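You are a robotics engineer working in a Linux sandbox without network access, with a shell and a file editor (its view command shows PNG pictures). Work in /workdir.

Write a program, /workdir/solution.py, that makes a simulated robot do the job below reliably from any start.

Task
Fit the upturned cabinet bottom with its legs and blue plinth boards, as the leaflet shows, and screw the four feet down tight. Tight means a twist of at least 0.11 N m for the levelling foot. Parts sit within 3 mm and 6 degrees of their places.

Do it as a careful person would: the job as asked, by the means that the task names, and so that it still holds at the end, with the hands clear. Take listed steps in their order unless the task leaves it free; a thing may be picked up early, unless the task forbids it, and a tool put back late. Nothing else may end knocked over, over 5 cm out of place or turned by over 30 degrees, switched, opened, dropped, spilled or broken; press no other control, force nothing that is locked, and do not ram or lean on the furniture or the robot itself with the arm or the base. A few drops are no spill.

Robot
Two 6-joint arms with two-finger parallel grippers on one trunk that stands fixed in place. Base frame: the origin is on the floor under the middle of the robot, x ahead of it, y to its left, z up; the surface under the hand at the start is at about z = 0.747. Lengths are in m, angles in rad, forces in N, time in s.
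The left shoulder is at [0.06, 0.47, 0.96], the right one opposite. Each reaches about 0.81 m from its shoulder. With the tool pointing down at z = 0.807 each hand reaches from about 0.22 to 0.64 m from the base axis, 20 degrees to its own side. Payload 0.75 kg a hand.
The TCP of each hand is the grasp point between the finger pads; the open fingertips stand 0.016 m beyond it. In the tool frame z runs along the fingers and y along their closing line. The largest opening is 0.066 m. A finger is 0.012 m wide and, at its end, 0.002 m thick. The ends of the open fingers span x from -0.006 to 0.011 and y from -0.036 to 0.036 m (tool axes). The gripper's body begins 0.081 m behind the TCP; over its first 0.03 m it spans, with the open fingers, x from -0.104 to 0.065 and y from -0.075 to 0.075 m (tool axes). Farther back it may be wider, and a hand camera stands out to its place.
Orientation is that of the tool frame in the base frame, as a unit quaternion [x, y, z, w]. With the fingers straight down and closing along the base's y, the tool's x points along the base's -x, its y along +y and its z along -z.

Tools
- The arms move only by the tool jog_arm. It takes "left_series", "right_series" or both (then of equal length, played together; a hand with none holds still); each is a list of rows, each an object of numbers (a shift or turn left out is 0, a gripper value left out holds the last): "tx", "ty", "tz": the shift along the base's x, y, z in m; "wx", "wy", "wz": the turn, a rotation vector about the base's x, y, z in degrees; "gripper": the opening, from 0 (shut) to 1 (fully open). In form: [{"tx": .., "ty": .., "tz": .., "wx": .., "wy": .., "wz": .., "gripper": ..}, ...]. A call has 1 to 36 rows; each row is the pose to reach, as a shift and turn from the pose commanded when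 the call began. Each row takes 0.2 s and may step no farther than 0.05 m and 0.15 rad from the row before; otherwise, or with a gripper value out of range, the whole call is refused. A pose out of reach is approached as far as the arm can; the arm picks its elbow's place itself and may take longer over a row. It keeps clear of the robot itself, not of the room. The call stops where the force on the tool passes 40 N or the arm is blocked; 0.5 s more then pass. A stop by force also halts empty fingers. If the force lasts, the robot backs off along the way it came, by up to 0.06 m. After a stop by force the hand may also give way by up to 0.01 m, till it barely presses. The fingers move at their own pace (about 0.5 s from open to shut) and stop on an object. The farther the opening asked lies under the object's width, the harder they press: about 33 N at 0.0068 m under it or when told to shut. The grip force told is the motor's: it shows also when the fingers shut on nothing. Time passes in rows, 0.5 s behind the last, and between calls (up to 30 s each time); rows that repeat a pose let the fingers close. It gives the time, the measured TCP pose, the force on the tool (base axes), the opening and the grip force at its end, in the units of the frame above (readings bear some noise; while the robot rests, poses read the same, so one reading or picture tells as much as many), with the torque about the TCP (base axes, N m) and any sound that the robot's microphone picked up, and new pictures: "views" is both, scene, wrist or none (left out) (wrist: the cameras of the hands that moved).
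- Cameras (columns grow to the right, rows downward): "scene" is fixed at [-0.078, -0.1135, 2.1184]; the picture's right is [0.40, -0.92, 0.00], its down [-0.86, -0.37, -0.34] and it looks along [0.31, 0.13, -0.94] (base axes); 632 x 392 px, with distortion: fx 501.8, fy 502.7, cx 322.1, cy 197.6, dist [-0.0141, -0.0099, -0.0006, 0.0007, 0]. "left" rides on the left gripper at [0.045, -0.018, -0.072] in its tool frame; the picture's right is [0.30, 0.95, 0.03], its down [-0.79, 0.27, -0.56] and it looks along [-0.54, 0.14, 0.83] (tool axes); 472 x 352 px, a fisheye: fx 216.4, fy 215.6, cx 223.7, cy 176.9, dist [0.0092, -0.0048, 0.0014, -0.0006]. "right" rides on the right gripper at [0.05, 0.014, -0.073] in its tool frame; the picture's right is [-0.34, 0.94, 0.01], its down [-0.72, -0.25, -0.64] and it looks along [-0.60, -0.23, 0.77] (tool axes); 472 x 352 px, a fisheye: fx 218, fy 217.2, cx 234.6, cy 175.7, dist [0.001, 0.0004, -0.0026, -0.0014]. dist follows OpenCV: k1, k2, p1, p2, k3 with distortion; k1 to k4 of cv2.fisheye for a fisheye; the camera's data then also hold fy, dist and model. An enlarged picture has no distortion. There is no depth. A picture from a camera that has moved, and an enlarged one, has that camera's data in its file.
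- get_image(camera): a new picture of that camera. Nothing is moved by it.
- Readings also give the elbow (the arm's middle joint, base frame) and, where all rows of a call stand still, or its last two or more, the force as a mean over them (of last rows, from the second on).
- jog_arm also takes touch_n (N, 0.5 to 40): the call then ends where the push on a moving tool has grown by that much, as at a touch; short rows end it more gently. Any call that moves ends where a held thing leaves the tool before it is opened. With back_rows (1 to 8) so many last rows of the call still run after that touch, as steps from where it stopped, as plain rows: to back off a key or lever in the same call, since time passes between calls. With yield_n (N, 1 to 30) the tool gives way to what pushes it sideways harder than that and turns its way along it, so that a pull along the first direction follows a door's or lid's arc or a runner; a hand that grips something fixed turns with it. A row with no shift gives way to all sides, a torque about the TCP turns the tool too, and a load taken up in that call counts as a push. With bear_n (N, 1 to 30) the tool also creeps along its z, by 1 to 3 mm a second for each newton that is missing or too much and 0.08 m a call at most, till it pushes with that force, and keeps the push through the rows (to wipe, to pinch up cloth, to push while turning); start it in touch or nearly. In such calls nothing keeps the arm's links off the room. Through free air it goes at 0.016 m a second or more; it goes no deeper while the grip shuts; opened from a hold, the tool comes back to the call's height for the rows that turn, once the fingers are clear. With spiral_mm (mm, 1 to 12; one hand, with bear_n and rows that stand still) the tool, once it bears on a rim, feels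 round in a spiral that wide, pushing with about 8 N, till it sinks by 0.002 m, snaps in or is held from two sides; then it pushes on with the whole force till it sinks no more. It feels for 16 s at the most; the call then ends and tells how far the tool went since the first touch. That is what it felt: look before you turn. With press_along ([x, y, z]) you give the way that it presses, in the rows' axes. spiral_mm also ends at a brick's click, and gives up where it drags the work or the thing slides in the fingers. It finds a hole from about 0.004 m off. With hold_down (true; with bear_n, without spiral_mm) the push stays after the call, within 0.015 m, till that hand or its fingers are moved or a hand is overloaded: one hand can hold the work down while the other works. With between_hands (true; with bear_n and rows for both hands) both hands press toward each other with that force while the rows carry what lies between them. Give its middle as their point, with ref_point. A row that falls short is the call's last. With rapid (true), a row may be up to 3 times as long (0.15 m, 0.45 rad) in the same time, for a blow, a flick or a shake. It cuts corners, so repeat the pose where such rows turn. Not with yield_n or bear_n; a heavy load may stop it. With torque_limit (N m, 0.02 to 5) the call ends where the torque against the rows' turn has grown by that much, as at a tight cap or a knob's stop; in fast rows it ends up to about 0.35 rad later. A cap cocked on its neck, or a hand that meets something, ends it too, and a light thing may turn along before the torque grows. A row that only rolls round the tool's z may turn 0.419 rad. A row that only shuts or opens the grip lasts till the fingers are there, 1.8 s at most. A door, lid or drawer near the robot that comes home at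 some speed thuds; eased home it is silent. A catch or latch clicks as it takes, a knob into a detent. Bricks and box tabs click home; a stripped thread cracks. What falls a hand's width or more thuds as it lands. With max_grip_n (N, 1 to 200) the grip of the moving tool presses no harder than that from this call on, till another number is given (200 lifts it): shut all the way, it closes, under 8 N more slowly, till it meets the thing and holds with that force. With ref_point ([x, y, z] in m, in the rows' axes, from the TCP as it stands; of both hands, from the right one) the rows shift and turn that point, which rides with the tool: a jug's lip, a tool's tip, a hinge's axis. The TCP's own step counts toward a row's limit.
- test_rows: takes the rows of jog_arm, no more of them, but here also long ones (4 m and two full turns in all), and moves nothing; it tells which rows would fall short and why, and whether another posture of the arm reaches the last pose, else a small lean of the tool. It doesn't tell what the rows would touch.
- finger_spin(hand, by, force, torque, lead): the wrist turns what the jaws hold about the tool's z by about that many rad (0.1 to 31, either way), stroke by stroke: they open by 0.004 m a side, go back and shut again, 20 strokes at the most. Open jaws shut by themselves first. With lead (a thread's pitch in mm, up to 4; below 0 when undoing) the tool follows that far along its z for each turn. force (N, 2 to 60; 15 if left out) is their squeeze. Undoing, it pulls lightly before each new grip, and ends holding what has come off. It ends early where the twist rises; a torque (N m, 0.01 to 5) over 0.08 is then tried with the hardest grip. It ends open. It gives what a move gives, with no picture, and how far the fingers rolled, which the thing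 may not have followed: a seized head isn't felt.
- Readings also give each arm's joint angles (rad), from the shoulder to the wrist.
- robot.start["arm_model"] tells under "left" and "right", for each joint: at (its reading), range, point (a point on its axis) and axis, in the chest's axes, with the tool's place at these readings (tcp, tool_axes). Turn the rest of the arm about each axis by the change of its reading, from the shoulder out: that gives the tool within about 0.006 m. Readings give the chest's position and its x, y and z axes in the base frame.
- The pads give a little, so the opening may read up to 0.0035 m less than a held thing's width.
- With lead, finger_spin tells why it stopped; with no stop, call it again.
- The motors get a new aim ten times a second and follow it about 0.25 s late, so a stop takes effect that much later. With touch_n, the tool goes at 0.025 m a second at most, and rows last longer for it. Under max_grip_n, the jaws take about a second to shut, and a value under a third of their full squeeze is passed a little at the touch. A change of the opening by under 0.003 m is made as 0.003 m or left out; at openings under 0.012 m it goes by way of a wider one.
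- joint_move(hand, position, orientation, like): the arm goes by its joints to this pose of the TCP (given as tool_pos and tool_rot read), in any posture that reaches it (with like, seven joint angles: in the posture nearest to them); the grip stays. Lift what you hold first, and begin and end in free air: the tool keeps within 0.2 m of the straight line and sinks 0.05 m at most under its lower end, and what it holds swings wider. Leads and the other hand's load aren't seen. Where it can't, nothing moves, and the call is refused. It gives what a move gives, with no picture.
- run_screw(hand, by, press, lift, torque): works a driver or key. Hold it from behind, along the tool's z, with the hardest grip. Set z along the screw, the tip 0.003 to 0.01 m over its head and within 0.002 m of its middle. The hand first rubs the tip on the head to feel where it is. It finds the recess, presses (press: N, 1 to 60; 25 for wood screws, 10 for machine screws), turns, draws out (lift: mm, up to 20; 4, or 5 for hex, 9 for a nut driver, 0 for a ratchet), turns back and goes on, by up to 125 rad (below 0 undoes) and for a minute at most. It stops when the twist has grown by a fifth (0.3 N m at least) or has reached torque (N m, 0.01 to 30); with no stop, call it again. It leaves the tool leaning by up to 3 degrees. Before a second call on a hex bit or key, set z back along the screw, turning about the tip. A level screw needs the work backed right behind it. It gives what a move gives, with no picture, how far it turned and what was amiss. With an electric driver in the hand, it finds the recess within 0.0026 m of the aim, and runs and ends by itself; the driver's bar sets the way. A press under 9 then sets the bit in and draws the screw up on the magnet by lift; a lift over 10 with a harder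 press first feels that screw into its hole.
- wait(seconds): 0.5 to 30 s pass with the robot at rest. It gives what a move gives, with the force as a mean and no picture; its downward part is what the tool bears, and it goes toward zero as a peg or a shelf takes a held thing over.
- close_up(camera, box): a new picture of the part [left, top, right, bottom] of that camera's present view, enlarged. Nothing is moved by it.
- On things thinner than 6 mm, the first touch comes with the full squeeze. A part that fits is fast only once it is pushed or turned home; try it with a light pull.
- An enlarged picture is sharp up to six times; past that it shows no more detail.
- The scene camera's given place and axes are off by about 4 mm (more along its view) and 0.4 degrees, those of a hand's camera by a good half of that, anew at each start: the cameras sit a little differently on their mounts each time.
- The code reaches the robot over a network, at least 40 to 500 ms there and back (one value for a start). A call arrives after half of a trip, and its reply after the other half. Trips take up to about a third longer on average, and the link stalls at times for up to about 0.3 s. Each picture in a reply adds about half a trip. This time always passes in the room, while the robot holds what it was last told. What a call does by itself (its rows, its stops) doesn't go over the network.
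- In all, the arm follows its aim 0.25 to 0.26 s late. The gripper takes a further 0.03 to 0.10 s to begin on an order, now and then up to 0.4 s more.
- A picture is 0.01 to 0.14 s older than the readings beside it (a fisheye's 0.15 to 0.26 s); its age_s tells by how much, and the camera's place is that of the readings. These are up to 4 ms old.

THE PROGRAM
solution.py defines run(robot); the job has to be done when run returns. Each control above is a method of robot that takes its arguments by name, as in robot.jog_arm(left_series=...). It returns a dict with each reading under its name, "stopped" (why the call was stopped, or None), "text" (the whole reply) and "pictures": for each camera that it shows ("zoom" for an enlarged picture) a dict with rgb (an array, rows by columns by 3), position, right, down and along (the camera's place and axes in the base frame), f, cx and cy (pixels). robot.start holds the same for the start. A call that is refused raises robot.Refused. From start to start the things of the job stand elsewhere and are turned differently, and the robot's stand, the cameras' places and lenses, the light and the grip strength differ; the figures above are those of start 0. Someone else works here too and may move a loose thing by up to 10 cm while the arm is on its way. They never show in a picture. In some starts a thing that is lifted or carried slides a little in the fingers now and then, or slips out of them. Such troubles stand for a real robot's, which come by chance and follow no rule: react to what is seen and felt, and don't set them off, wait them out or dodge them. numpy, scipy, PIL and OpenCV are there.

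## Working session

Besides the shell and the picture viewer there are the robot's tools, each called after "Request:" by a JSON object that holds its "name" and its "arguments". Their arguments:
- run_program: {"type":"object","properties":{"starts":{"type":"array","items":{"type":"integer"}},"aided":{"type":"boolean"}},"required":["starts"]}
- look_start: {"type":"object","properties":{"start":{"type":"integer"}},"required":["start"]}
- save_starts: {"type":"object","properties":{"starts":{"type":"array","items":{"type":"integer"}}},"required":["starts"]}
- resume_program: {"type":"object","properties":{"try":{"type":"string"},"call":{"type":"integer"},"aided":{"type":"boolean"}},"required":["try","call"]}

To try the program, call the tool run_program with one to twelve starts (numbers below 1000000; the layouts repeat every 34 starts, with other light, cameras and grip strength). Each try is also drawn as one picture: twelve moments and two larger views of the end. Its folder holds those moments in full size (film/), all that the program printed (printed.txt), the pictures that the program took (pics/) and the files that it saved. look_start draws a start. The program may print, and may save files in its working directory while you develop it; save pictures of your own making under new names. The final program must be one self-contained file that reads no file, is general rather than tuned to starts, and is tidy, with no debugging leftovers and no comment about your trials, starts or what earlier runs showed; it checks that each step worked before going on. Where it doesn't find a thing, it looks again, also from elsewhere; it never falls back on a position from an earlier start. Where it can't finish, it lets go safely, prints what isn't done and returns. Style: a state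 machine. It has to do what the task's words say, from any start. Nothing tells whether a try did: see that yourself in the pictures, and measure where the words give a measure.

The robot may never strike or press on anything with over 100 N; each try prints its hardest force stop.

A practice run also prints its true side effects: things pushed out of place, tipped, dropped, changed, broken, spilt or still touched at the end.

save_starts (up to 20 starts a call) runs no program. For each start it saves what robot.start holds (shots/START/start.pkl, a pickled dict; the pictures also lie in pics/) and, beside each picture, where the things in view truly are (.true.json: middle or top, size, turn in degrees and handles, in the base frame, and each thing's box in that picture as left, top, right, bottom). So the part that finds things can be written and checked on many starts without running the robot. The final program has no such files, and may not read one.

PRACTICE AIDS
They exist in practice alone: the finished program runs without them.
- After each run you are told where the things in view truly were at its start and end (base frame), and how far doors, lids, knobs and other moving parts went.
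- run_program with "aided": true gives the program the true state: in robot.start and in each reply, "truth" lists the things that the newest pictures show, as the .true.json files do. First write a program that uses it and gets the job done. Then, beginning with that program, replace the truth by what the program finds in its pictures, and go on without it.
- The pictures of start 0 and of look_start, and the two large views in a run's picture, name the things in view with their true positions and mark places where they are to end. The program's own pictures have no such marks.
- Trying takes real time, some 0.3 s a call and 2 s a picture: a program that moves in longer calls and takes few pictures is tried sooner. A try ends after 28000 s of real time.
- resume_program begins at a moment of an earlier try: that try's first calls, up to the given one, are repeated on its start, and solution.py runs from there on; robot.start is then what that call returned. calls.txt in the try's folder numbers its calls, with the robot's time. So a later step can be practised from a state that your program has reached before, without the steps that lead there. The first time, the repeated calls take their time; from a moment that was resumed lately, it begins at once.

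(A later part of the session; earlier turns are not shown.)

```bash
cd /workdir; wc -l src/*; cat mk.sh; cat src/i_job.py
```

```text
   174 src/a_geom.py
   199 src/b_shapes.py
   280 src/c_vision.py
   152 src/d_kin.py
    12 src/doc.txt
   272 src/e_arm.py
   204 src/f_plan.py
   287 src/g_find.py
   173 src/h_kit.py
   842 src/i_job.py
  2595 total
#!/bin/bash
# mk.sh final | dev
cd /workdir
if [ "$1" = final ]; then cat src/doc.txt src/[a-z]_*.py > solution.py
else printf "import sys; sys.path.insert(0,'/workdir')\nfrom dev import *\ndef run(robot):\n    drive(robot,cap=6000,stall=1100)\n" > solution.py; fi
python tmp/lint.py | grep -v unused; wc solution.py


# ---------------------------------------------------------------- the job

# Arm, point looked at (mm on the panel), distance, and turn of the view against the panel.
STATIONS = (('left', 60, 110, 0.28, -45), ('left', 240, 80, 0.38, 10), ('left', 340, 30, 0.36, -85),
            ('right', -20, 60, 0.32, 0), ('right', -220, 60, 0.36, 0), ('right', -320, -10, 0.34, 80))
# Where a missing part is sought in turn (mm on the panel); None stands for the whole kit.
LOOKOUTS = (None, (-120, -130), (120, -130), None, (-340, -110), (400, -60), (-340, 90), (400, 110))
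# Arm, point looked at (mm on the panel) and turn of the view, for measuring the finished work.
CHECKPOINTS = (('right', -115, 0, 0), ('left', 0, 70, -90), ('left', 115, 0, -180))
SAFE_HEIGHT = 0.115
HOVER = 0.04
GOOD_FIT = 0.55
TOLERANCE = 3 * MM
THREAD_PITCH = 3 * MM
IN_BORE = 1.8 * MM
FREE_TURN = 880 * DEG
TWIST = 0.17
TIME_LIMIT = 6000
REVIEWS = 14

# How far a fitted part may be expected off its place: millimetres along its axes, and radians about them.
PLAY = dict(socket=(0.3, 0.3, 0.2, 0.01, 0.01, 0.01), leg=(1.2, 1.2, 0.2, 0.03, 0.03, 0.03),
            long=(1.5, 1.5, 0.1, 0.006, 0.001, 0.012), short=(1.5, 2.5, 0.1, 0.006, 0.002, 0.06),
            foot=(2.5, 2.5, 0.3, 0.03, 0.03, 0.2))

# The pushes in newtons with which a part is tried in its place, and then sent home.
PUSHES = dict(socket=(8, 22, 30), leg=(8, 22, 30), long=(5, 9, 15, 24), short=(3.5, 4.5, 8, 14), foot=(4,))

# How far in millimetres from the sighted bore a foot's stem feels for it, try by try.
FEELING = (0, 0, 0.8, 1.5, 1.5, 1.5, 2.2, 2.2, 2.2, 2.8, 2.8, 2.8, 3.5, 3.5, 3.5, 4.5, 4.5, 4.5, 7)


class Job:
    """The state machine: each state is a method that returns the next one."""

    def __init__(self, robot):
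        self.arms = {side: Arm(robot, side) for side in ('left', 'right')}
        self.arms['left'].other, self.arms['right'].other = self.arms['right'], self.arms['left']
        self.kit = Kit()
        self.arm = self.arms['left']
        self.level = 0.9
        self.sightings = []
        self.surveys = self.hunts = self.reviews = self.faults = 0
        self.slot = self.part = self.move = self.spot = None
        self.rng = np.random.default_rng(1)

    # ---- moving

    def use(self, arm):
        """Makes this arm the working one, and parks the other over its own side."""
        other = self.arm = arm.other
        park = pose(rot(0.5 * np.sign(other.chain.shoulder[1]) * Z) @ DOWN,
                    other.chain.shoulder * [1, 1.2, 1] + [0.2, 0, 0.16])
        if norm(gap(other.T, park)[:3]) > 0.05:
            self.travel(park)
        self.arm = arm

    def travel(self, T, width=None):
        """Goes to a pose over all that stands on the table; tells whether it got there."""
        arm, riders = self.arm, hand_points(FULL_OPEN)[0]
        if arm.held is not None:
            riders = np.r_[riders, apply(inv(arm.T) @ arm.carried, self.shape.corners)]
        return not arm.swing(T, riders, self.level, width)['stopped']

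    def withdraw(self, distance=HOVER):
        return not self.arm.line(shift(-distance * way_in(self.arm.T)) @ self.arm.T, 0.008)['stopped']

    def let_go(self):
        arm = self.arm
        arm.relax()
        self.part.T, arm.held = arm.carried, None
        arm.grip(max(arm.width, self.grasps.width) + 9 * MM)
        self.withdraw()

    def hover(self, goal, height, tries=3):
        """Holds the carried part over a goal."""
        self.arm.poise(self.arm.tool_for(shift(height * Z) @ goal), point=self.tip, within=1.1 * MM, tries=tries)

    def press(self, goal, force, step, stop=-4 * MM):
        """Pushes the carried part down to so far over a goal; tells how high it ends."""
        self.arm.push(self.arm.tool_for(shift(stop * Z) @ goal), self.tip, force, step)
        return self.offset(goal)[2]

    def aim_beside(self, opening, distance, count):
        """An aim so far from an opening, in another direction for each count, that allows for the arm's drift."""
        return shift(distance * rot(2.4 * count * Z) @ X - self.move.drift) @ opening

    def try_at(self, aim, force, stop):
        """Presses the carried part on its opening and notes where it lands; tells how high it ends."""
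        height = self.press(aim, force, 3.5 * MM, stop)
        self.part.T = shift(height * Z + self.move.drift) @ aim
        if len(self.leads) == 1:
            self.move.drift = 0.6 * self.move.drift + 0.4 * self.offset(aim)[:3] * [1, 1, 0]
        return height

    def ease_in(self, goal, end, room):
        """Dips one end of a short board into its groove, eases that long board outward, and lets the other end down."""
        arm, dips = self.arm, {e: turn(e * 4.5 * DEG * Y) for e in (end, -end)}
        end = max(dips, key=lambda e: min(self.slack_over(goal @ dips[e]), 0))
        dip, outward = dips[end], shift(end * room * X)
        self.hover(goal @ inv(outward) @ dip, self.depth + 9 * MM, tries=4)
        self.press(goal @ inv(outward) @ dip, PUSHES['short'][0], 3.5 * MM, self.depth)
        for _ in range(2):
            arm.line(arm.tool_for(shift(self.depth * Z) @ goal @ outward @ dip), 0.002)
        arm.line(arm.tool_for(shift((self.depth - 4.5 * MM) * Z) @ goal @ outward), 0.0015, free=False)

    def slack_over(self, goal):
        return self.arm.slack(self.arm.tool_for(shift((self.depth + 9 * MM) * Z) @ goal))

    def within_reach(self, goal):
        """Whether the hand has the reach and the room to take the part to a goal, as it now holds it."""
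        arm = self.arm
        room = self.kit.terrain(self.part).clearance(apply(arm.tool_for(goal), hand_points(arm.width)[0])).min()
        return room > -MM and self.slack_over(goal) > -4 * MM

    def upright_at(self, place):
        """The pose in which the carried part stands upright at a place, turned as it is now."""
        return pose(rot(heading(self.arm.carried[:3, 0]) * Z), place[:3, 3])

    def offset(self, goal):
        return gap(goal, self.arm.carried, at(goal, self.leads.mean(0)))

    def lead_offsets(self):
        return apply(self.arm.carried, self.leads) - apply(self.move.goal, self.leads)

    @property
    def leads(self):
        return self.slot.leads * self.kit.k * MM

    @property
    def depth(self):
        return self.slot.depth * self.kit.k * MM

    @property
    def tip(self):
        """The carried part's leading point in the tool's frame."""
        return at(inv(self.arm.T) @ self.arm.carried, self.leads.mean(0))

    @property
    def shape(self):
        return self.kit.shapes[self.part.kind]

    @property
    def grasps(self):
        return self.kit.grasps(self.part.kind)

    @property
    def holding(self):
        return -5 * MM < self.arm.width - self.grasps.width < (15 if self.move.skew else 2.5) * MM

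    # ---- seeing

    def sight_panel(self, view, fit):
        """Keeps a view of the panel for the calibration, if the fit is a good one."""
        if fit.score < 0.7 or fit.count < 120:
            return False
        T = fit.T if fit.T[1, 0] > 0 else fit.T @ turn(np.pi * Z)
        mistrust = 1 + (max(0.9 - fit.score, 0) / 0.05) ** 2
        self.sightings.append((view, inv(T) @ view.T, self.kit.k, mistrust * fit.noise()))
        self.calibrate(T if len(self.sightings) == 1 else self.kit.P)
        return True

    def calibrate(self, guess):
        """Finds the panel's pose and the kit's scale that suit all sightings best, and both arms' errors."""
        def surprises(x):
            P, found, last = pose(rot(x[3] * Z), x[:3]), [[(x[4] - 0.96) / 0.04]], {}
            for arm in self.arms.values():
                arm.calibration.reset()
            for view, camera, k, noise in self.sightings:
                calibration, q = view.arm.calibration, view.arm.chain.angles(view.reading)
                calibration.moved(q - last.get(view.arm, q))
                last[view.arm] = q
                measured = P @ pose(camera[:3, :3], camera[:3, 3] * x[4] / k)
                found.append(calibration.update(view.reading, measured, noise, P[:3, 3]))
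                view.T = calibration.camera(view.reading)
            return np.concatenate(found)
        x = np.r_[guess[:3, 3], heading(guess[:3, 0]), self.kit.k]
        for _ in range(2):
            now = surprises(x)
            slope = np.array([surprises(x + step) - now for step in 1e-4 * np.eye(5)]).T / 1e-4
            x = x - np.linalg.lstsq(slope, now, rcond=None)[0]
        surprises(x)
        self.kit.settle(pose(rot(x[3] * Z), x[:3]), x[4])
        self.level = x[2] + SAFE_HEIGHT

    def fix(self, views, others):
        """Corrects the working arm's calibration by where its camera sees the work."""
        arm, P, work = self.arm, self.kit.P, self.kit.work()
        pivot = at(P, work.middle)
        doubt = 2 * arm.calibration.doubt(arm.reading, pivot) + covariance(0.5 * MM, 0.002)
        fit = search(work, P, views, doubt + slide(1.5 * MM), others, tries=4000, keep=3)
        if fit.score < 0.58:
            fit = better(fit, search(work, P, views, 5 * doubt + slide(3 * MM), others, tries=10000, keep=3))
        if fit.score < 0.5 and fit.count > 150:
            wide = search(work, P, views, doubt + slide(15 * MM), others, tries=30000)
            fit = wide if wide.score > max(fit.score + 0.12, 0.55) else fit
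        if fit.score < 0.45 or fit.count < (40 if fit.score > 0.65 else 80):
            return False
        for each in self.arms.values():
            each.calibration.loosen(2 * max(norm(gap(P, fit.T, pivot)[:2]) - 2 * MM, 0) * (fit.score > 0.53))
        arm.calibration.update(arm.reading, P @ inv(fit.T) @ arm.camera, fit.noise(), pivot)
        for view in views:
            view.T = arm.camera
        return True

    def fit_part(self, T, views, spread, others=Solids(), tries=6000):
        """The fit of the present part round a pose. A foot is round, so its turn is kept as it was."""
        if self.part.kind != 'foot':
            return search(self.shape, T, views, spread, others, tries)
        fit = search(self.shape, T, views, spread + covariance(0, [0, 0, 0.2], T[:3, :3]), others, tries)
        fit.T = fit.T @ turn((T[:3, 2] @ gap(fit.T, T)[3:]) * Z)
        return fit

    def locate(self, views, spread):
        """The fit of the present part where it lies.

        A socket looks much the same after a quarter turn, and only the bore tells a leg's ends apart."""
        kit, part = self.kit, self.part
        others = kit.solids(part).near(part.T[:3, 3], 0.15)
        fit = self.fit_part(part.T, views, spread, others)
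        if fit.score < 0.65:
            fit = better(fit, self.fit_part(part.T, views, spread + covariance(2 * MM, 0.13), others, 20000))
        if part.kind == 'socket':
            fit = better(fit, self.fit_part(fit.T @ turn(np.pi / 2 * Z), views, spread, others))
        if part.kind == 'short' and (abs(kit.misfit(self.slot, fit.T)[:3]) < [7 * MM, 7 * MM, 2 * MM]).all():
            fit.T = slide_to_ends(self.shape, fit.T, views)
        if part.kind == 'leg':
            fit.T = max(fit.T, fit.T @ self.shape.flip, key=lambda T: bore_shows(kit, T, views, others))
        return fit

    def check_hand(self):
        """Sees how the part sits in the hand, and the hand over the work; gives the wide and the close view."""
        arm = self.arm
        whole = arm.look()
        close = arm.zoom(np.r_[apply(self.move.goal, self.shape.corners), apply(arm.carried, self.shape.corners)], 40)
        views, pad = [close, whole][:len(self.leads)], at(arm.T, PAD)
        spread = covariance([3.5 * MM, 0.8 * MM, 4 * MM], [0.016, 0.13, 0.016], arm.T[:3, :3],
                            at(arm.carried, self.shape.middle) - pad)
        fit = self.fit_part(arm.carried, views, spread)
        for swing in (0, -18, 18, -36, 36):
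            if fit.score < GOOD_FIT + 0.07 * (swing == 0 or len(views) > 1):
                swung = nudge(arm.carried, np.r_[0, 0, 0, swing * DEG * arm.T[:3, 1]], pad)
                wider = spread + (2 if swing else 7) * covariance([4 * MM, MM, 5 * MM], 0.02, arm.T[:3, :3])
                fit = better(fit, self.fit_part(swung, views, wider, tries=20000))
        if fit.score > 0.45:
            arm.held = inv(arm.camera) @ fit.T
        self.fix([whole, close], self.shape.solids.moved(arm.carried) + self.kit.loose_solids(self.part))
        return [whole, close]

    def sight_opening(self, views):
        """The goal, moved as far as the parts that it goes into sit off their places, and how far these close in."""
        kit, goal = self.kit, self.move.goal
        points = apply(shift(self.depth * Z) @ goal, self.leads)
        shifts = np.zeros_like(points)
        for i, mate in enumerate(map(kit.mate, points)):
            if mate:
                home, shape = kit.homes(mate)[0], kit.shapes[mate.kind]
                others = kit.work(mate).solids.moved(kit.P) + self.shape.solids.moved(self.arm.carried)
                if mate.kind == 'long':
                    play = covariance([MM, 1.2 * MM, 0.3 * MM], [0.012, 0.004, 0.012], kit.P[:3, :3])
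                    fit = search(shape, home, views, play, others)
                else:
                    sway = 2.5 if self.slot.kind == 'foot' else 1.0
                    play = covariance([0.7 * MM * sway, 0.7 * MM * sway, 0.2 * MM], [0.005 * sway ** 2] * 2 + [0.01])
                    fit = refine(shape, home, views[1:], play, others, (4 * sway, 3 * sway, 2 * sway, 2, 1.5))
                shifts[i] = (at(fit.T @ inv(home), points[i]) - points[i]) * [1, 1, 0] * (fit.score > 0.5)
        arms = points - points.mean(0)
        yaw = np.cross(arms, shifts).sum(0) / ((arms ** 2).sum() + 1e-9)
        return nudge(goal, np.r_[shifts.mean(0), yaw], points.mean(0)), -(shifts * unit(arms)).sum()

    def peek(self):
        """Sights the opening from aside, where there is room, since a socket or foot in the hand hides it."""
        arm, goal, height = self.arm, self.move.goal, self.depth + 0.018
        aside = shift(-0.03 * unit(arm.T[:3, 0] * [1, 1, 0])) @ goal
        points = np.r_[apply(aside, self.shape.points), apply(arm.tool_for(aside), hand_points(arm.width)[0])]
        room = self.kit.terrain(self.part).clearance(points + height * Z).min()
        self.hover(aside if room > 3 * MM else goal, height, tries=1)
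        return self.sight_opening(self.check_hand())[0]

    def look_into(self, leg):
< truncated lines 301-551 >
...self.part, self.part.T
        if part.kind == 'leg' and abs(part.T[2, 2]) < 0.7:
            if self.locate([self.look_into(part)], covariance(6 * MM, 0.1)).T[:3, 2] @ part.T[:3, 2] < 0:
                part.T = part.T @ self.shape.flip
                return self.choose
        way = way_in(part.T @ self.move.grasp)
        self.travel(shift(-1.3 * HOVER * way) @ part.T @ self.move.grasp, self.move.opening)
        tilt = 0.04 if part.T[2, 2] > 0.999 else 0.12
        in_slot = self.kit.slot_of(part)
        if in_slot:
            self.fix([arm.look()], self.kit.loose_solids())
        for attempt in range(5):
            fit = self.locate([arm.zoom(apply(part.T, self.shape.corners), 45)], covariance(6 * MM, [tilt, tilt, 0.08]))
            step, change = gap(part.T, fit.T, self.kit.middle(part)), gap(planned, fit.T, self.kit.middle(part))
            if fit.score < GOOD_FIT or (in_slot and attempt and norm(step[:3]) > 4 * MM):
                break
            part.T, part.evidence = fit.T, max(part.evidence, 4)
            if norm(change[:3]) > 0.015 or norm(change[3:]) > 0.2 or arm.slack(part.T @ self.move.grasp) < -3 * MM:
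                return self.choose
            if attempt and norm(step[:3]) < 2.5 * MM:
                return self.grasp
            arm.poise(shift(-0.8 * HOVER * way) @ part.T @ self.move.grasp, way)
        self.let_down()
        return self.verify if self.kit.slot_of(part) else self.lose(self.kit.middle(part))

    def grasp(self):
        arm, part, T = self.arm, self.part, self.part.T @ self.move.grasp
        if arm.descend(T, way_in(T)):
            arm.grip(0)
            if self.holding:
                meant = inv(self.move.grasp)
                across_pads = gap(meant, inv(arm.T) @ part.T, np.zeros(3)) * [1, 0, 1, 0, 1, 0]
                arm.held = inv(arm.calibration.bracket()) @ nudge(meant, across_pads, np.zeros(3))
                if not self.kit.slot_of(part):
                    return self.lift
                return self.centre if self.move.final else self.lift_out
            arm.grip(self.move.opening)
        self.withdraw()
        self.let_down()
        return self.choose

    def lift(self):
        """Raises the part a little, to see that it comes. A skew grasp may wedge it, and is then made lighter."""
        arm, start = self.arm, self.arm.T
        for rise, squeeze in ((0.016, FULL_GRIP), (0.024, 8 if self.move.skew else FULL_GRIP)):
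            arm.line(shift(-rise * way_in(start)) @ start, 0.006, free=False, max_grip_n=squeeze)
            free = gap(arm.T, start)[:3] @ way_in(start) > 8 * MM
            if not free:
                arm.relax()
            if squeeze < FULL_GRIP:
                arm.grip(0, max_grip_n=FULL_GRIP)
            if free or not self.holding:
                return self.carry
        return self.abandon

    def abandon(self):
        """Lowers a part that can't be moved until it stands, lets go of it, and looks at it afresh."""
        self.let_down()
        self.press(self.arm.carried, 2.5, 5 * MM, -2 * SAFE_HEIGHT)
        self.let_go()
        return self.lose(self.kit.middle(self.part))

    def lift_out(self):
        """Draws the part out of its slot in stages, each of them aimed anew."""
        start = self.arm.T
        for rise in np.linspace(0, self.depth + 8 * MM, 6)[1:]:
            self.arm.line(shift(rise * Z) @ start, 0.005)
            if not self.holding:
                self.arm.held = None
                self.arm.grip(self.move.opening)
                self.withdraw()
                return self.choose
        return self.carry

    def carry(self):
        arm, move = self.arm, self.move
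        above = shift((0.02 + move.final * self.depth) * Z) @ move.goal
        for _ in range(2):
            arrived = self.withdraw(0.026) and self.travel(arm.tool_for(above))
            if not self.holding:
                return self.lose(arm.T[:3, 3])
            if arrived:
                self.check_hand()
                return self.enter if move.final else self.set_down
        return self.abandon

    def stow(self):
        """Picks a free place for the part in the hand."""
        arm, terrain = self.arm, self.kit.terrain(self.part)
        stops, tolls = self.stops(self.part, terrain, True)
        costs = pose_costs(arm, arm.tool_for(stops), terrain, self.move.opening) + tolls + 6 * (stops[:, 2, 2] < 0.99)
        costs += self.rng.uniform(0, 0.5, len(costs))
        self.move.goal, self.move.final = stops[costs.argmin()], False
        return self.carry

    def set_down(self):
        """Lowers the part until it stands; where it meets something too soon, another place is tried."""
        self.slot.moves += 1
        self.hover(self.move.goal, 6 * MM + 9 * MM * (self.part.kind in NESTS), tries=2)
        for force in (2.5, 5):
            height = self.press(self.move.goal, force, 3.5 * MM, -8 * MM)
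            if not self.holding:
                return self.lose(self.arm.T[:3, 3])
            if height < 6 * MM or self.slot.moves > 60:
                return self.release
        self.kit.bumps.append(self.move.goal[:3, 3])
        return self.stow

    def enter(self):
        """Lines the part up with its opening, and feels and sees whether it goes in."""
        arm, slot, goal, mouth = self.arm, self.slot, self.move.goal, self.depth
        attempt = slot.tries % 9
        slot.tries += 1
        if attempt == 8 or norm(gap(arm.carried @ self.move.grasp, arm.T)[3:]) > 18 * DEG or not self.within_reach(goal):
            return self.stow
        if slot.kind == 'foot':
            return self.start_thread
        if slot.kind == 'socket':
            self.peek()
        self.hover(goal, mouth + 8 * MM, tries=1)
        opening, pinch = self.sight_opening(self.check_hand())
        aim = self.aim_beside(opening, (attempt + 1) // 3 * 0.8 * MM, slot.tries)
        if slot.kind == 'short':
            self.ease_in(aim, (-1) ** slot.tries, max(pinch / 2 + 0.8 * MM, 0))
        else:
            self.hover(aim, mouth + 4.5 * MM, tries=4)
        for depth in (7, 14)[:len(self.leads)]:
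            height = self.try_at(aim, PUSHES[slot.kind][0] * (1 + attempt / 8), mouth - depth * MM)
            if not self.holding:
                return self.slipped
            if len(self.leads) > 1:
                self.check_hand()
                height = self.lead_offsets()[:, 2].max()
            if height > mouth - 2.5 * MM:
                return self.back_out
            if height < mouth - 6 * MM:
                break
        return self.seat

    def start_thread(self):
        """Feels for the leg's bore with the foot's stem.

        A foot that has caught its thread takes the leg along, so it is lifted only a little between tries."""
        opening = self.peek()
        self.hover(opening, self.depth + 8 * MM, tries=1)
        self.check_hand()
        rim = self.feel_rim(opening)
        for count, distance in enumerate(FEELING if abs(rim - self.depth) < 3.5 * MM else ()):
            aim = self.aim_beside(opening, distance * MM, count)
            if not count or self.offset(opening)[2] > rim - 1.2 * MM:
                self.hover(aim, rim + (3.5 if count else 4.5) * MM, tries=3)
            height = self.try_at(aim, PUSHES['foot'][0], rim - 7 * MM)
            if not self.holding:
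                return self.slipped
            if height < rim - IN_BORE:
                self.slot.turned, self.move.rim = 0.0, rim
                return self.centre
            self.arm.relax()
        return self.back_out

    def centre(self):
        """Brings a part that stands in its slot upright, and to the slot's middle."""
        arm, goal = self.arm, self.move.goal
        height = self.offset(goal)[2]
        self.part.T = shift(height * Z) @ goal
        touch_up = self.slot.reopened and (self.slot.twists > 1 if self.slot.kind == 'foot' else height < 3 * MM)
        aim = self.part.T
        for _ in range(3):
            if norm(self.lead_offsets()[:, :2]).max() > (0.7 if touch_up else 2) * MM:
                arm.line(arm.tool_for(aim), 0.002, free=False)
                aim = shift(-0.6 * self.offset(self.part.T)[:3]) @ aim
        if not touch_up:
            return self.screw if self.slot.kind == 'foot' else self.seat
        self.press(goal, 3, 3 * MM)
        return self.release

    def seat(self):
        """Pushes the part home, and harder only while it is seen to go straight. If it sticks, it is taken afresh."""
        goal = self.move.goal
        aim = shift(gap(self.part.T, goal)[2] * Z) @ self.part.T
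        for force in PUSHES[self.slot.kind][1:]:
            height = self.press(aim, force, 5 * MM)
            if not self.holding:
                return self.slipped
            if height > 2 * MM:
                self.check_hand()
            if self.offset(goal)[2] < 2 * MM:
                return self.release
            if norm(self.lead_offsets()[:, :2]).max() > 2.2 * MM:
                break
        self.slot.jams += 1
        inside = self.lead_offsets()[:, 2].max() < max(self.depth - 10 * MM, 4 * MM)
        return self.release if inside and self.slot.jams % 3 else self.back_out

    def back_out(self):
        """Lifts the part clear of its opening, in stages so that no sideways push drags the work along."""
        arm = self.arm
        arm.relax()
        for _ in range(6):
            rise = self.depth + 8 * MM - self.lead_offsets()[:, 2].min()
            if rise > 4 * MM:
                arm.line(shift(min(rise, 0.02) * Z) @ arm.T, 0.005)
        return self.enter if self.holding else self.slipped

    def slipped(self):
        """The part has left the hand at its slot."""
        self.part.T, self.arm.held = shift(self.depth / 3 * Z) @ self.move.goal, None
        self.arm.grip(self.grasps.width + 9 * MM)
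        self.withdraw()
        return self.verify

    def screw(self):
        """Turns the foot as far as the arm can, or until it takes the full twist.

        It goes slowly where the thread may end, since a twist that overshoots tilts the board's other leg."""
        arm, slot, first, T = self.arm, self.slot, self.arm.carried, self.part.T
        start = arm.tool_for(self.upright_at(T))

        def helix(angles):
            return shift(np.outer(angles / (2 * np.pi), -THREAD_PITCH * Z)) @ sweep(start, T[:3, 3], angles)
        count = max(6, 3 + stroke_lengths(arm, helix(FULL_TURN), self.kit.terrain(self.part), self.grasps.width + 9 * MM)[3])
        degrees = np.arange(1, round(FULL_TURN[:count][-1] / DEG) + 1)
        tight_at = min((s.turned for s in self.kit.slots if s.twists > 1), default=0)
        free = (max(FREE_TURN, tight_at - 70 * DEG) - slot.turned) / DEG
        angles = DEG * degrees[(degrees % 8 == 0) | (degrees > free) | (degrees < 15 * slot.twists)]
        stopped = arm.wind(helix(angles), self.tip, PUSHES['foot'][0], torque_limit=TWIST)['stopped']
        turned = wrap(heading(first[:3, 0]) - heading(arm.carried[:3, 0]) - 170 * DEG) + 170 * DEG
        slot.turned += turned
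        slot.twists = ('torque' in str(stopped)) * (1 + slot.twists * (turned < 35 * DEG))
        return self.check_thread if self.offset(self.move.goal)[2] > self.move.rim - 1.3 * IN_BORE else self.release

    def check_thread(self):
        """The foot has risen in its first stroke: feels whether its stem is still in the bore."""
        rim = self.move.rim
        height = self.press(self.upright_at(self.move.goal), PUSHES['foot'][0], 3.5 * MM, rim - 7 * MM)
        return self.release if height < rim - IN_BORE else self.back_out

    def release(self):
        self.let_go()
        if self.move.skew:
            return self.lose(self.kit.middle(self.part))
        return self.verify if self.move.final and (self.part.kind != 'foot' or self.slot.twists > 1) else self.choose

    def verify(self):
        """Sees whether the part stands in its slot and how far in, if need be from other sides."""
        arm, kit, part, slot = self.arm, self.kit, self.part, self.slot
        outward = heading(kit.middle(part) - arm.chain.shoulder)
        for yaw in (0, -0.8, 0.8):
            if yaw:
                self.travel(arm.vantage(kit.middle(part), 0.2, outward + yaw), FULL_OPEN)
            views = [arm.look(), arm.zoom(apply(part.T, self.shape.corners), 60)]
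            self.fix(views, kit.loose_solids())
            fit = self.locate(views, covariance([2 * MM, 2 * MM, 6 * MM], 0.03))
            if fit.score > 0.48:
                break
        else:
            return self.lose(kit.middle(part))
        part.T, misfit = fit.T, kit.misfit(slot, fit.T)
        fast = slot.twists > 1 if part.kind == 'foot' else abs(misfit[5]) < 4 * DEG
        if fast and norm(misfit[:2]) < 2.5 * MM and abs(misfit[2]) < 2.2 * MM and norm(misfit[3:5]) < 4 * DEG:
            slot.done = True
            kit.loose.remove(part)
        elif slot.twists > 1:
            self.let_down()
        return self.choose

    def review(self):
        """Measures the work, and reopens the slots of unhooked boards, or else of the feet, or else of the boards."""
        kit, fits = self.kit, self.measure()
        self.reviews += 1
        unhooked = [slot for slot in fits if self.unhooked(slot, fits)]
        for slot in fits:
            slot.unhooked = slot in unhooked and self.reviews < REVIEWS - 4
        off = [slot for slot in fits if slot.unhooked and self.wants_work(slot, fits)]
        for kind in ('foot', 'long', 'short') * (self.reviews < REVIEWS):
            off = off or [slot for slot in fits if slot.kind == kind and self.wants_work(slot, fits)]
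        for slot in kit.slots:
            slot.unhooked = slot.unhooked and bool(off) and self.reviews < REVIEWS - 2
            if slot in off:
                kit.reopen(slot, fits[slot])
        if kit.open_slots():
            return self.choose
        for slot, fit in fits.items():
            slot.done = self.fault(slot, fit) < TOLERANCE and slot not in unhooked
        return self.finish

    def recover(self):
        """After a call that failed: puts away what the hand holds, and looks afresh."""
        if self.arm.held is not None:
            self.part.T = self.arm.carried
            return self.release if self.kit.slot_of(self.part) else self.stow
        return self.survey if self.sightings and self.faults < 5 else self.finish

    def finish(self):
        self.use(self.arm.other)
        self.use(self.arm.other)


def run(robot):
    job = Job(robot)
    state = job.gauge
    while state and job.faults < 10:
        try:
            state = state()
        except (robot.Refused, ValueError, IndexError, cv2.error) as fault:
            print(f'The step "{state.__name__}" failed: {fault}')
            job.faults += 1
            state = job.recover
    undone = [slot.name for slot in job.kit.slots if not slot.done]
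    print('Not done: ' + ', '.join(undone) if undone else 'All parts are fitted and the feet are tight.')
```

```bash
cd /workdir; cat src/doc.txt; cat tmp/ed.py; cat sm.py; ls runs 2>/dev/null | tail -3; ls
```

```text
"""Fits the upturned cabinet bottom with its sockets, legs, plinth boards and feet, in the leaflet's order.

The parts are found by fitting edge models to the hand cameras' pictures, and each arm's errors are
tracked by where its camera sees the work. Job is the state machine. After gauge > seek_panel > survey,
each part goes through

    choose > approach > grasp > lift > carry > enter > seat > release > verify

and a foot, stroke by stroke, through start_thread > centre > screw in place of seat, until review has
measured the finished work. A part that lies badly goes by way of set_down, one that sticks by way of
back_out or abandon, and one that is missing is sought in inspect and hunt.
"""
def sub(f,a,b,n=1):
    f='/workdir/'+f; s=open(f).read(); assert s.count(a)>=1,(f,a); open(f,'w').write(s.replace(a,b) if n==0 else s.replace(a,b,n))
def between(f,a,b,new):
    f='/workdir/'+f; s=open(f).read(); i=s.index(a); k=s.index(b,i+1) if b else len(s); open(f,'w').write(s[:i]+new+s[k:])
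import sys,glob,re
C=dict(LIFT_OUT='O',START_THREAD='',APPROACH='a',GRASP='g',CARRY='c',ENTER='E',BACK_OUT='B',SEAT='S',SCREW='w',SET_DOWN='D',VERIFY='V',INSPECT='I',SURVEY='Y',STOW='T',SLIPPED='!',REVIEW='R',CENTRE='',SHOVE='H',TIP='X')
for p in sys.argv[1:]:
  for d in sorted(glob.glob('/workdir/runs/%s*'%p)):
    out=[];cur=None
    for l in open(d+'/trace.txt'):
        w=l.split()
        if w[0]=='APPROACH':
            m=re.match(r'APPROACH #(\d+) t=\d+ real=\d+ (.*) (left|right) cost \S+ final (\w+) lean (\d+)/(\d+)',l)
            name=''.join(x[0] for x in m[2].split()[:-1])+m[2].split()[-1][0].upper()
            if name!=cur: cur=name; out.append(' %s#%s:'%(name,m[1]))
            out.append('l' if m[3]=='left' else 'r')
        elif w[0] in C: out.append(C[w[0]])
        elif 'force on the tool' in l: out.append('F')
        elif 'reach' in l: out.append('^')
        elif '!!' in l and 'torque' not in l: out.append('?')
    s=''.join(out)
    s=re.sub(r'((l|r)gw)\1+',lambda m:'(%sw%d)'%(m[2],len(m[0])//3),s).replace('gcESV','.')
    print(d.split('/')[-1],s)
044_start135
044_start85
044_start90
__pycache__
camlib.py
dev.py
devarm.py
devlib.py
devlog.py
dv.py
ex.py
lg.py
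mk.sh
off.py
pics
runs
sh.py
shots
sm.py
solution.py
src
start0
tmp
tr.py
tt.py
```

```bash
cd /workdir; sed -n 298,556p src/i_job.py
```

```text
        self.arm.relax()
        return height

    def scan(self, views, spot=None, radius=0.0):
        """Adds the missing parts that these views show."""
        kit = self.kit
        scout = Scout(kit, views, spot, radius)
        fitted = [kit.shapes[s.kind].solids.moved(kit.homes(s)[0]) for s in kit.slots if s.done]
        scout.explain(sum(fitted, kit.loose_solids()))
        kit.loose += scout.find(kit.missing())

    def measure(self):
        """The fits of all fitted parts against the panel, from views over three of its sides."""
        kit, stations = self.kit, []
        for side, x, y, yaw in CHECKPOINTS:
            self.use(self.arms[side])
            arm = self.arm
            self.travel(arm.vantage(kit.point(x, y, 40), 0.25, heading(kit.P[:3, 0]) + yaw * DEG), FULL_OPEN)
            stations.append([arm.look()] + [
                arm.zoom(np.array([kit.point(135 * i, 88 * j), kit.point(50 * i, 10 * j, 85)]), 25)
                for i in (-1, 1) for j in (-1, 1) if i * x + j * y > 0])
            self.fix(stations[-1], kit.loose_solids())
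        slots = [slot for slot in kit.slots if slot.done]
        kinds, homes = [slot.kind for slot in slots], [kit.homes(slot)[0] for slot in slots]
        plays = [covariance(np.array(PLAY[kind][:3]) * MM, PLAY[kind][3:], T[:3, :3]) for kind, T in zip(kinds, homes)]
        fits = fit_together([kit.shapes[kind] for kind in ['panel'] + kinds], [kit.P] + homes,
                            [covariance(1e-6, 1e-6)] + plays, stations, covariance(3 * MM, 0.01))[1:]
        for kind, fit in zip(kinds, fits):
            if kind == 'short':
                fit.T = slide_to_ends(kit.shapes[kind], fit.T, sum(stations, []))
        return dict(zip(slots, fits))

    def let_down(self):
        self.kit.letdowns.append((self.part.kind, self.kit.middle(self.part), self.part.T @ self.move.grasp))

    def lose(self, spot):
        """Gives up what was known of the present part, and looks for it round a spot."""
        self.kit.loose.remove(self.part)
        self.arm.held, self.spot = None, spot
        return self.inspect

    # ---- planning

    def slot_costs(self, costs):
        """A foot's place counts only where the hand can go on to turn it clockwise."""
        if self.slot.kind != 'foot':
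            return costs
        lengths = run_lengths(np.isfinite(costs)[::-1])[::-1]
        return costs + np.where(lengths > 2, 6 / np.maximum(lengths, 1), np.inf)

    def stops(self, part, terrain, lying):
        kit = self.kit
        tilts = (0,) + LYING[part.kind] * (lying and part.kind in ('socket', 'leg', 'foot'))
        places = [resting_places(part.kind, kit.shapes[part.kind], kit.P, kit.k, terrain, tilt) for tilt in tilts]
        stops, tolls = map(np.concatenate, zip(*places))
        if part.kind in ('leg', 'foot'):
            roll = heading(part.T[2]) - np.pi / 2
            stops = stops @ turn((wrap(roll, np.pi / (12 if part.kind == 'foot' else 2)) - roll) * Z)
        tolls = tolls + 8 * self.slot.unhooked * (stops[:, 2, 3] > kit.P[2, 3] - 5 * MM)
        return stops, tolls + sum(8 * (norm(stops[:, :3, 3] - spot) < 0.04) for spot in kit.bumps)

    def first_move(self, part, terrain, poses, onward, goals, margin, skew, squeeze):
        """The cheapest move to one of these poses, of which the first so many are goals."""
        kit, arms, grasps = self.kit, list(self.arms.values()), self.kit.grasps(part.kind)
        opening, squared = min(grasps.width + margin, FULL_OPEN), nudge(part.T, np.r_[0, 0, 0, skew * Z], kit.middle(part))
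        rise = self.slot.rise * MM if self.slot.unhooked else 0.05
        costs = onward + cost_table(arms, grasps, squared[None], terrain, opening, rise=rise, squeeze=squeeze)
        costs += np.tile(kit.shunning(squared @ grasps.poses), 2)
        costs += max(0, 4 - part.evidence) - (part is self.part) + 2 * (opening < grasps.opening)
        if skew:
            costs += 2 + abs(skew) * (3 + 15 * angle_between(poses[:, 2:3, :3], part.T[2, :3]))
        if skew or self.slot.unhooked:
            costs[:goals] = np.inf
        i, arm, j = np.unravel_index(costs.argmin(), (len(poses), len(arms), len(grasps.poses)))
        twist = inv(part.T) @ squared
        return Move(costs.min(), arms[arm], twist @ grasps.poses[j], opening, poses[i] @ inv(twist), i < goals, skew)

    def plan(self, part, effort):
        """The first move of the cheapest way to the slot: at effort 0 straight there, at 1 also by way of
        places where the part stands, at 2 also by those where it lies, and with cramped or skew grasps."""
        kit, arms = self.kit, list(self.arms.values())
        grasps, terrain, goals = kit.grasps(part.kind), kit.terrain(part), kit.homes(self.slot)
        started = kit.started(self.slot, part)
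        if started:
            goals = goals[[norm(gap(goals, part.T)[:, 3:]).argmin()]]
            if part.kind == 'foot':
                return plan_stroke(arms, grasps, part.T, goals[0], terrain, kit.shunning)
        poses, squeeze = goals, 2.5 * MM * (effort > 1)
        ends = cost_table(arms, grasps, goals, terrain, grasps.width + 9 * MM, rise=self.slot.rise * MM,
                          squeeze=squeeze * (part.kind == 'short'))
        onward = 1.5 * self.slot_costs(ends)
        if effort:
            stops, tolls = self.stops(part, terrain, effort > 1)
            between = cost_table(arms, grasps, stops, terrain, grasps.opening)
            poses, onward = np.r_[goals, stops], np.r_[onward, onward_costs(onward, between, tolls)]
        skewed = [(20, -15), (20, 15), (24, -30), (24, 30), (24, 45)] * (not started)
        manners = [(16, 0)] + ([(9, 0)] + skewed) * (effort > 1)
        return min((self.first_move(part, terrain, poses, onward, len(goals), margin * MM, skew * DEG, squeeze)
                    for margin, skew in manners), key=lambda move: move.cost)

    def fault(self, slot, fit):
        """How far a fitted part is off its place: endlessly if it is gone, and not at all if it can't be made out."""
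        if fit.score < 0.4:
            return np.inf if fit.score < 0.3 and fit.count > 100 else 0.0
        return norm(self.kit.misfit(slot, fit.T)[:3])

    def wants_work(self, slot, fits):
        """Whether a fitted part is off its place and can be put right; the oftener that was done, the less is asked.

        Where a short board is off, so may be the ends of the long ones that guide it."""
        fit, fault = fits[slot], self.fault(slot, fits[slot])
        if fault in (0, np.inf):
            return fault > 0
        urgent = fault > TOLERANCE or slot.unhooked
        shorts = [s for s in fits if s.kind == 'short' and not s.unhooked and self.fault(s, fits[s]) < 2.2 * MM]
        if slot.kind == 'long' and len(shorts) < 2:
            fault += (0.3 + DIM['groove_x'] * abs(self.kit.misfit(slot, fit.T)[5])) * MM
        if fault < (1.55 + 0.25 * (slot.kind == 'foot') + 0.3 * slot.reopened) * MM and not urgent:
            return False
        self.slot, slot.done = slot, False
        cost = self.plan(Part(slot.kind, fit.T, 9, True), 2 if urgent or fault > 2.2 * MM else 0).cost
        slot.done = True
        return cost < (np.inf if urgent else 14)

    def unhooked(self, slot, fits):
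        """Whether an end of a short board stands beside its groove or, with the legs upright, only at its mouth."""
        if slot.kind != 'short' or fits[slot].score < 0.4:
            return False
        beside, within = self.kit.in_grooves(fits, slot)
        leniency = 0.3 * MM * slot.reopened
        upright = not any(s.kind == 'foot' and self.wants_work(s, fits) for s in fits)
        return beside > 2 * MM + leniency or (upright and within < 0.6 * MM - leniency)

    # ---- states

    def gauge(self):
        """Measures how each camera sits on its hand, if need be against other backgrounds."""
        for arm in self.arms.values():
            arm.grip(FULL_OPEN)
            for yaw in (0.6, -0.6, 1.2, 0):
                if arm.gauge():
                    break
                self.use(arm)
                self.travel(arm.vantage(np.array([0.4, arm.chain.shoulder[1] / 3, 0.775]), 0.36, yaw))
        return self.seek_panel

    def seek_panel(self):
        for side, x, y in (('left', 0.45, 0.1), ('left', 0.58, 0.1), ('left', 0.45, 0.3), ('right', 0.45, -0.1)):
            self.use(self.arms[side])
            self.travel(self.arm.vantage(np.array([x, y, 0.775]), 0.38, 0), FULL_OPEN)
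            view = self.arm.look()
            if self.sight_panel(view, find_panel(view, self.kit.shapes['panel'], 0.775)):
                return self.survey
        return self.finish

    def survey(self):
        """Looks over the whole kit; the first time it also calibrates, later it looks from other places."""
        kit, first = self.kit, self.surveys == 0
        views = [s[0] for s in self.sightings if first]
        for side, *station in STATIONS:
            x, y, distance, yaw = station + (not first) * self.rng.normal(size=4) * [50, 60, 0.02, 30]
            self.use(self.arms[side])
            arm = self.arm
            self.travel(arm.vantage(kit.point(x, y), distance, heading(kit.P[:3, 0]) + (yaw - 90) * DEG), FULL_OPEN)
            view = arm.look()
            views.append(view)
            panel, doubt = kit.shapes['panel'], 2 * arm.calibration.doubt(arm.reading, kit.P[:3, 3])
            if not first:
                self.fix([view], kit.loose_solids())
            elif not self.sight_panel(view, search(panel, kit.P, [view], doubt, tries=30000)):
                self.sight_panel(view, find_panel(view, panel, kit.P[2, 3]))
        if first:
            kit.obstacles = find_leaflet(kit, views) + find_grinder(kit, views)
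        self.surveys += 1
        kit.loose = list(filter(kit.slot_of, kit.loose))
        self.scan(views)
        return self.choose

    def inspect(self):
        """Looks round one spot from three sides."""
        self.use(min(self.arms.values(), key=lambda arm: norm(arm.chain.shoulder - self.spot) - 0.05 * (arm is self.arm)))
        arm, views = self.arm, []
        outward = heading(self.spot - arm.chain.shoulder) + self.rng.uniform(-0.3, 0.3)
        for yaw, distance in ((-1.2, 0.24), (0, 0.28), (1.2, 0.24)):
            target = np.r_[self.spot[:2], self.kit.P[2, 3]] - 0.03 * rot((outward + yaw) * Z) @ X
            self.travel(arm.vantage(target, distance, outward + yaw), FULL_OPEN)
            views.append(arm.look())
            self.fix(views[-1:], self.kit.loose_solids())
        self.scan(views, self.spot, 0.16)
        return self.choose

    def choose(self):
        """Plans the next move for the first open slot. Parts that lie on the panel come first.

        All feet are started before one is tightened, since that twist rocks the other legs."""
        kit = self.kit
        slot = self.slot = min(kit.open_slots(), key=lambda s: s.turned > 300 * DEG, default=None)
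        if slot is None:
            return self.review
        if self.arm.clock > TIME_LIMIT or slot.moves > 70:
            return self.finish
        slot.moves += 1
        parts = [part for part in kit.loose if part.kind == slot.kind and kit.slot_of(part) in (slot, None)]
        for group in (list(filter(kit.slot_of, parts)), list(filter(kit.on_panel, parts)), parts):
            for effort, enough in enumerate((5, 14, np.inf)):
                moves = [self.plan(part, effort) for part in group]
                if any(move.cost < enough for move in moves):
                    self.move, self.part = min(zip(moves, group), key=lambda pair: pair[0].cost)
                    return self.approach
            if slot.reopened and any(map(kit.slot_of, group)):
                slot.done, slot.unhooked = True, False
                kit.loose.remove(group[0])
                return self.choose
        for self.part in parts:
            if not self.part.inspected and not kit.slot_of(self.part):
                return self.lose(kit.middle(self.part))
        return self.hunt

    def hunt(self):
        """No part for the open slot is known or can be taken: looks somewhere else."""
        kit, lookout = self.kit, LOOKOUTS[self.hunts % len(LOOKOUTS)]
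        self.hunts += 1
        if self.hunts > 4 * len(LOOKOUTS):
            return self.finish
        if lookout is None:
            return self.survey
        kit.loose = [part for part in kit.loose if part.kind != self.slot.kind or kit.slot_of(part)]
        self.spot = kit.point(*lookout)
        return self.inspect

    def approach(self):
        """Brings the open hand over the part, and looks until the part stays where the hand expects it.

        If a part seems to jump though its slot holds it, the arm is unsteady in this posture, and another is taken."""
        self.use(self.move.arm)
        arm, part, planned = self.arm, self.part, self.part.T
        if part.kind == 'leg' and abs(part.T[2, 2]) < 0.7:
            if self.locate([self.look_into(part)], covariance(6 * MM, 0.1)).T[:3, 2] @ part.T[:3, 2] < 0:
                part.T = part.T @ self.shape.flip
                return self.choose
        way = way_in(part.T @ self.move.grasp)
        self.travel(shift(-1.3 * HOVER * way) @ part.T @ self.move.grasp, self.move.opening)
        tilt = 0.04 if part.T[2, 2] > 0.999 else 0.12
        in_slot = self.kit.slot_of(part)
        if in_slot:
            self.fix([arm.look()], self.kit.loose_solids())
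        for attempt in range(5):
            fit = self.locate([arm.zoom(apply(part.T, self.shape.corners), 45)], covariance(6 * MM, [tilt, tilt, 0.08]))
            step, change = gap(part.T, fit.T, self.kit.middle(part)), gap(planned, fit.T, self.kit.middle(part))
            if fit.score < GOOD_FIT or (in_slot and attempt and norm(step[:3]) > 4 * MM):
                break
            part.T, part.evidence = fit.T, max(part.evidence, 4)
            if norm(change[:3]) > 0.015 or norm(change[3:]) > 0.2 or arm.slack(part.T @ self.move.grasp) < -3 * MM:
                return self.choose
            if attempt and norm(step[:3]) < 2.5 * MM:
                return self.grasp
            arm.poise(shift(-0.8 * HOVER * way) @ part.T @ self.move.grasp, way)
        self.let_down()
        return self.verify if self.kit.slot_of(part) else self.lose(self.kit.middle(part))
```

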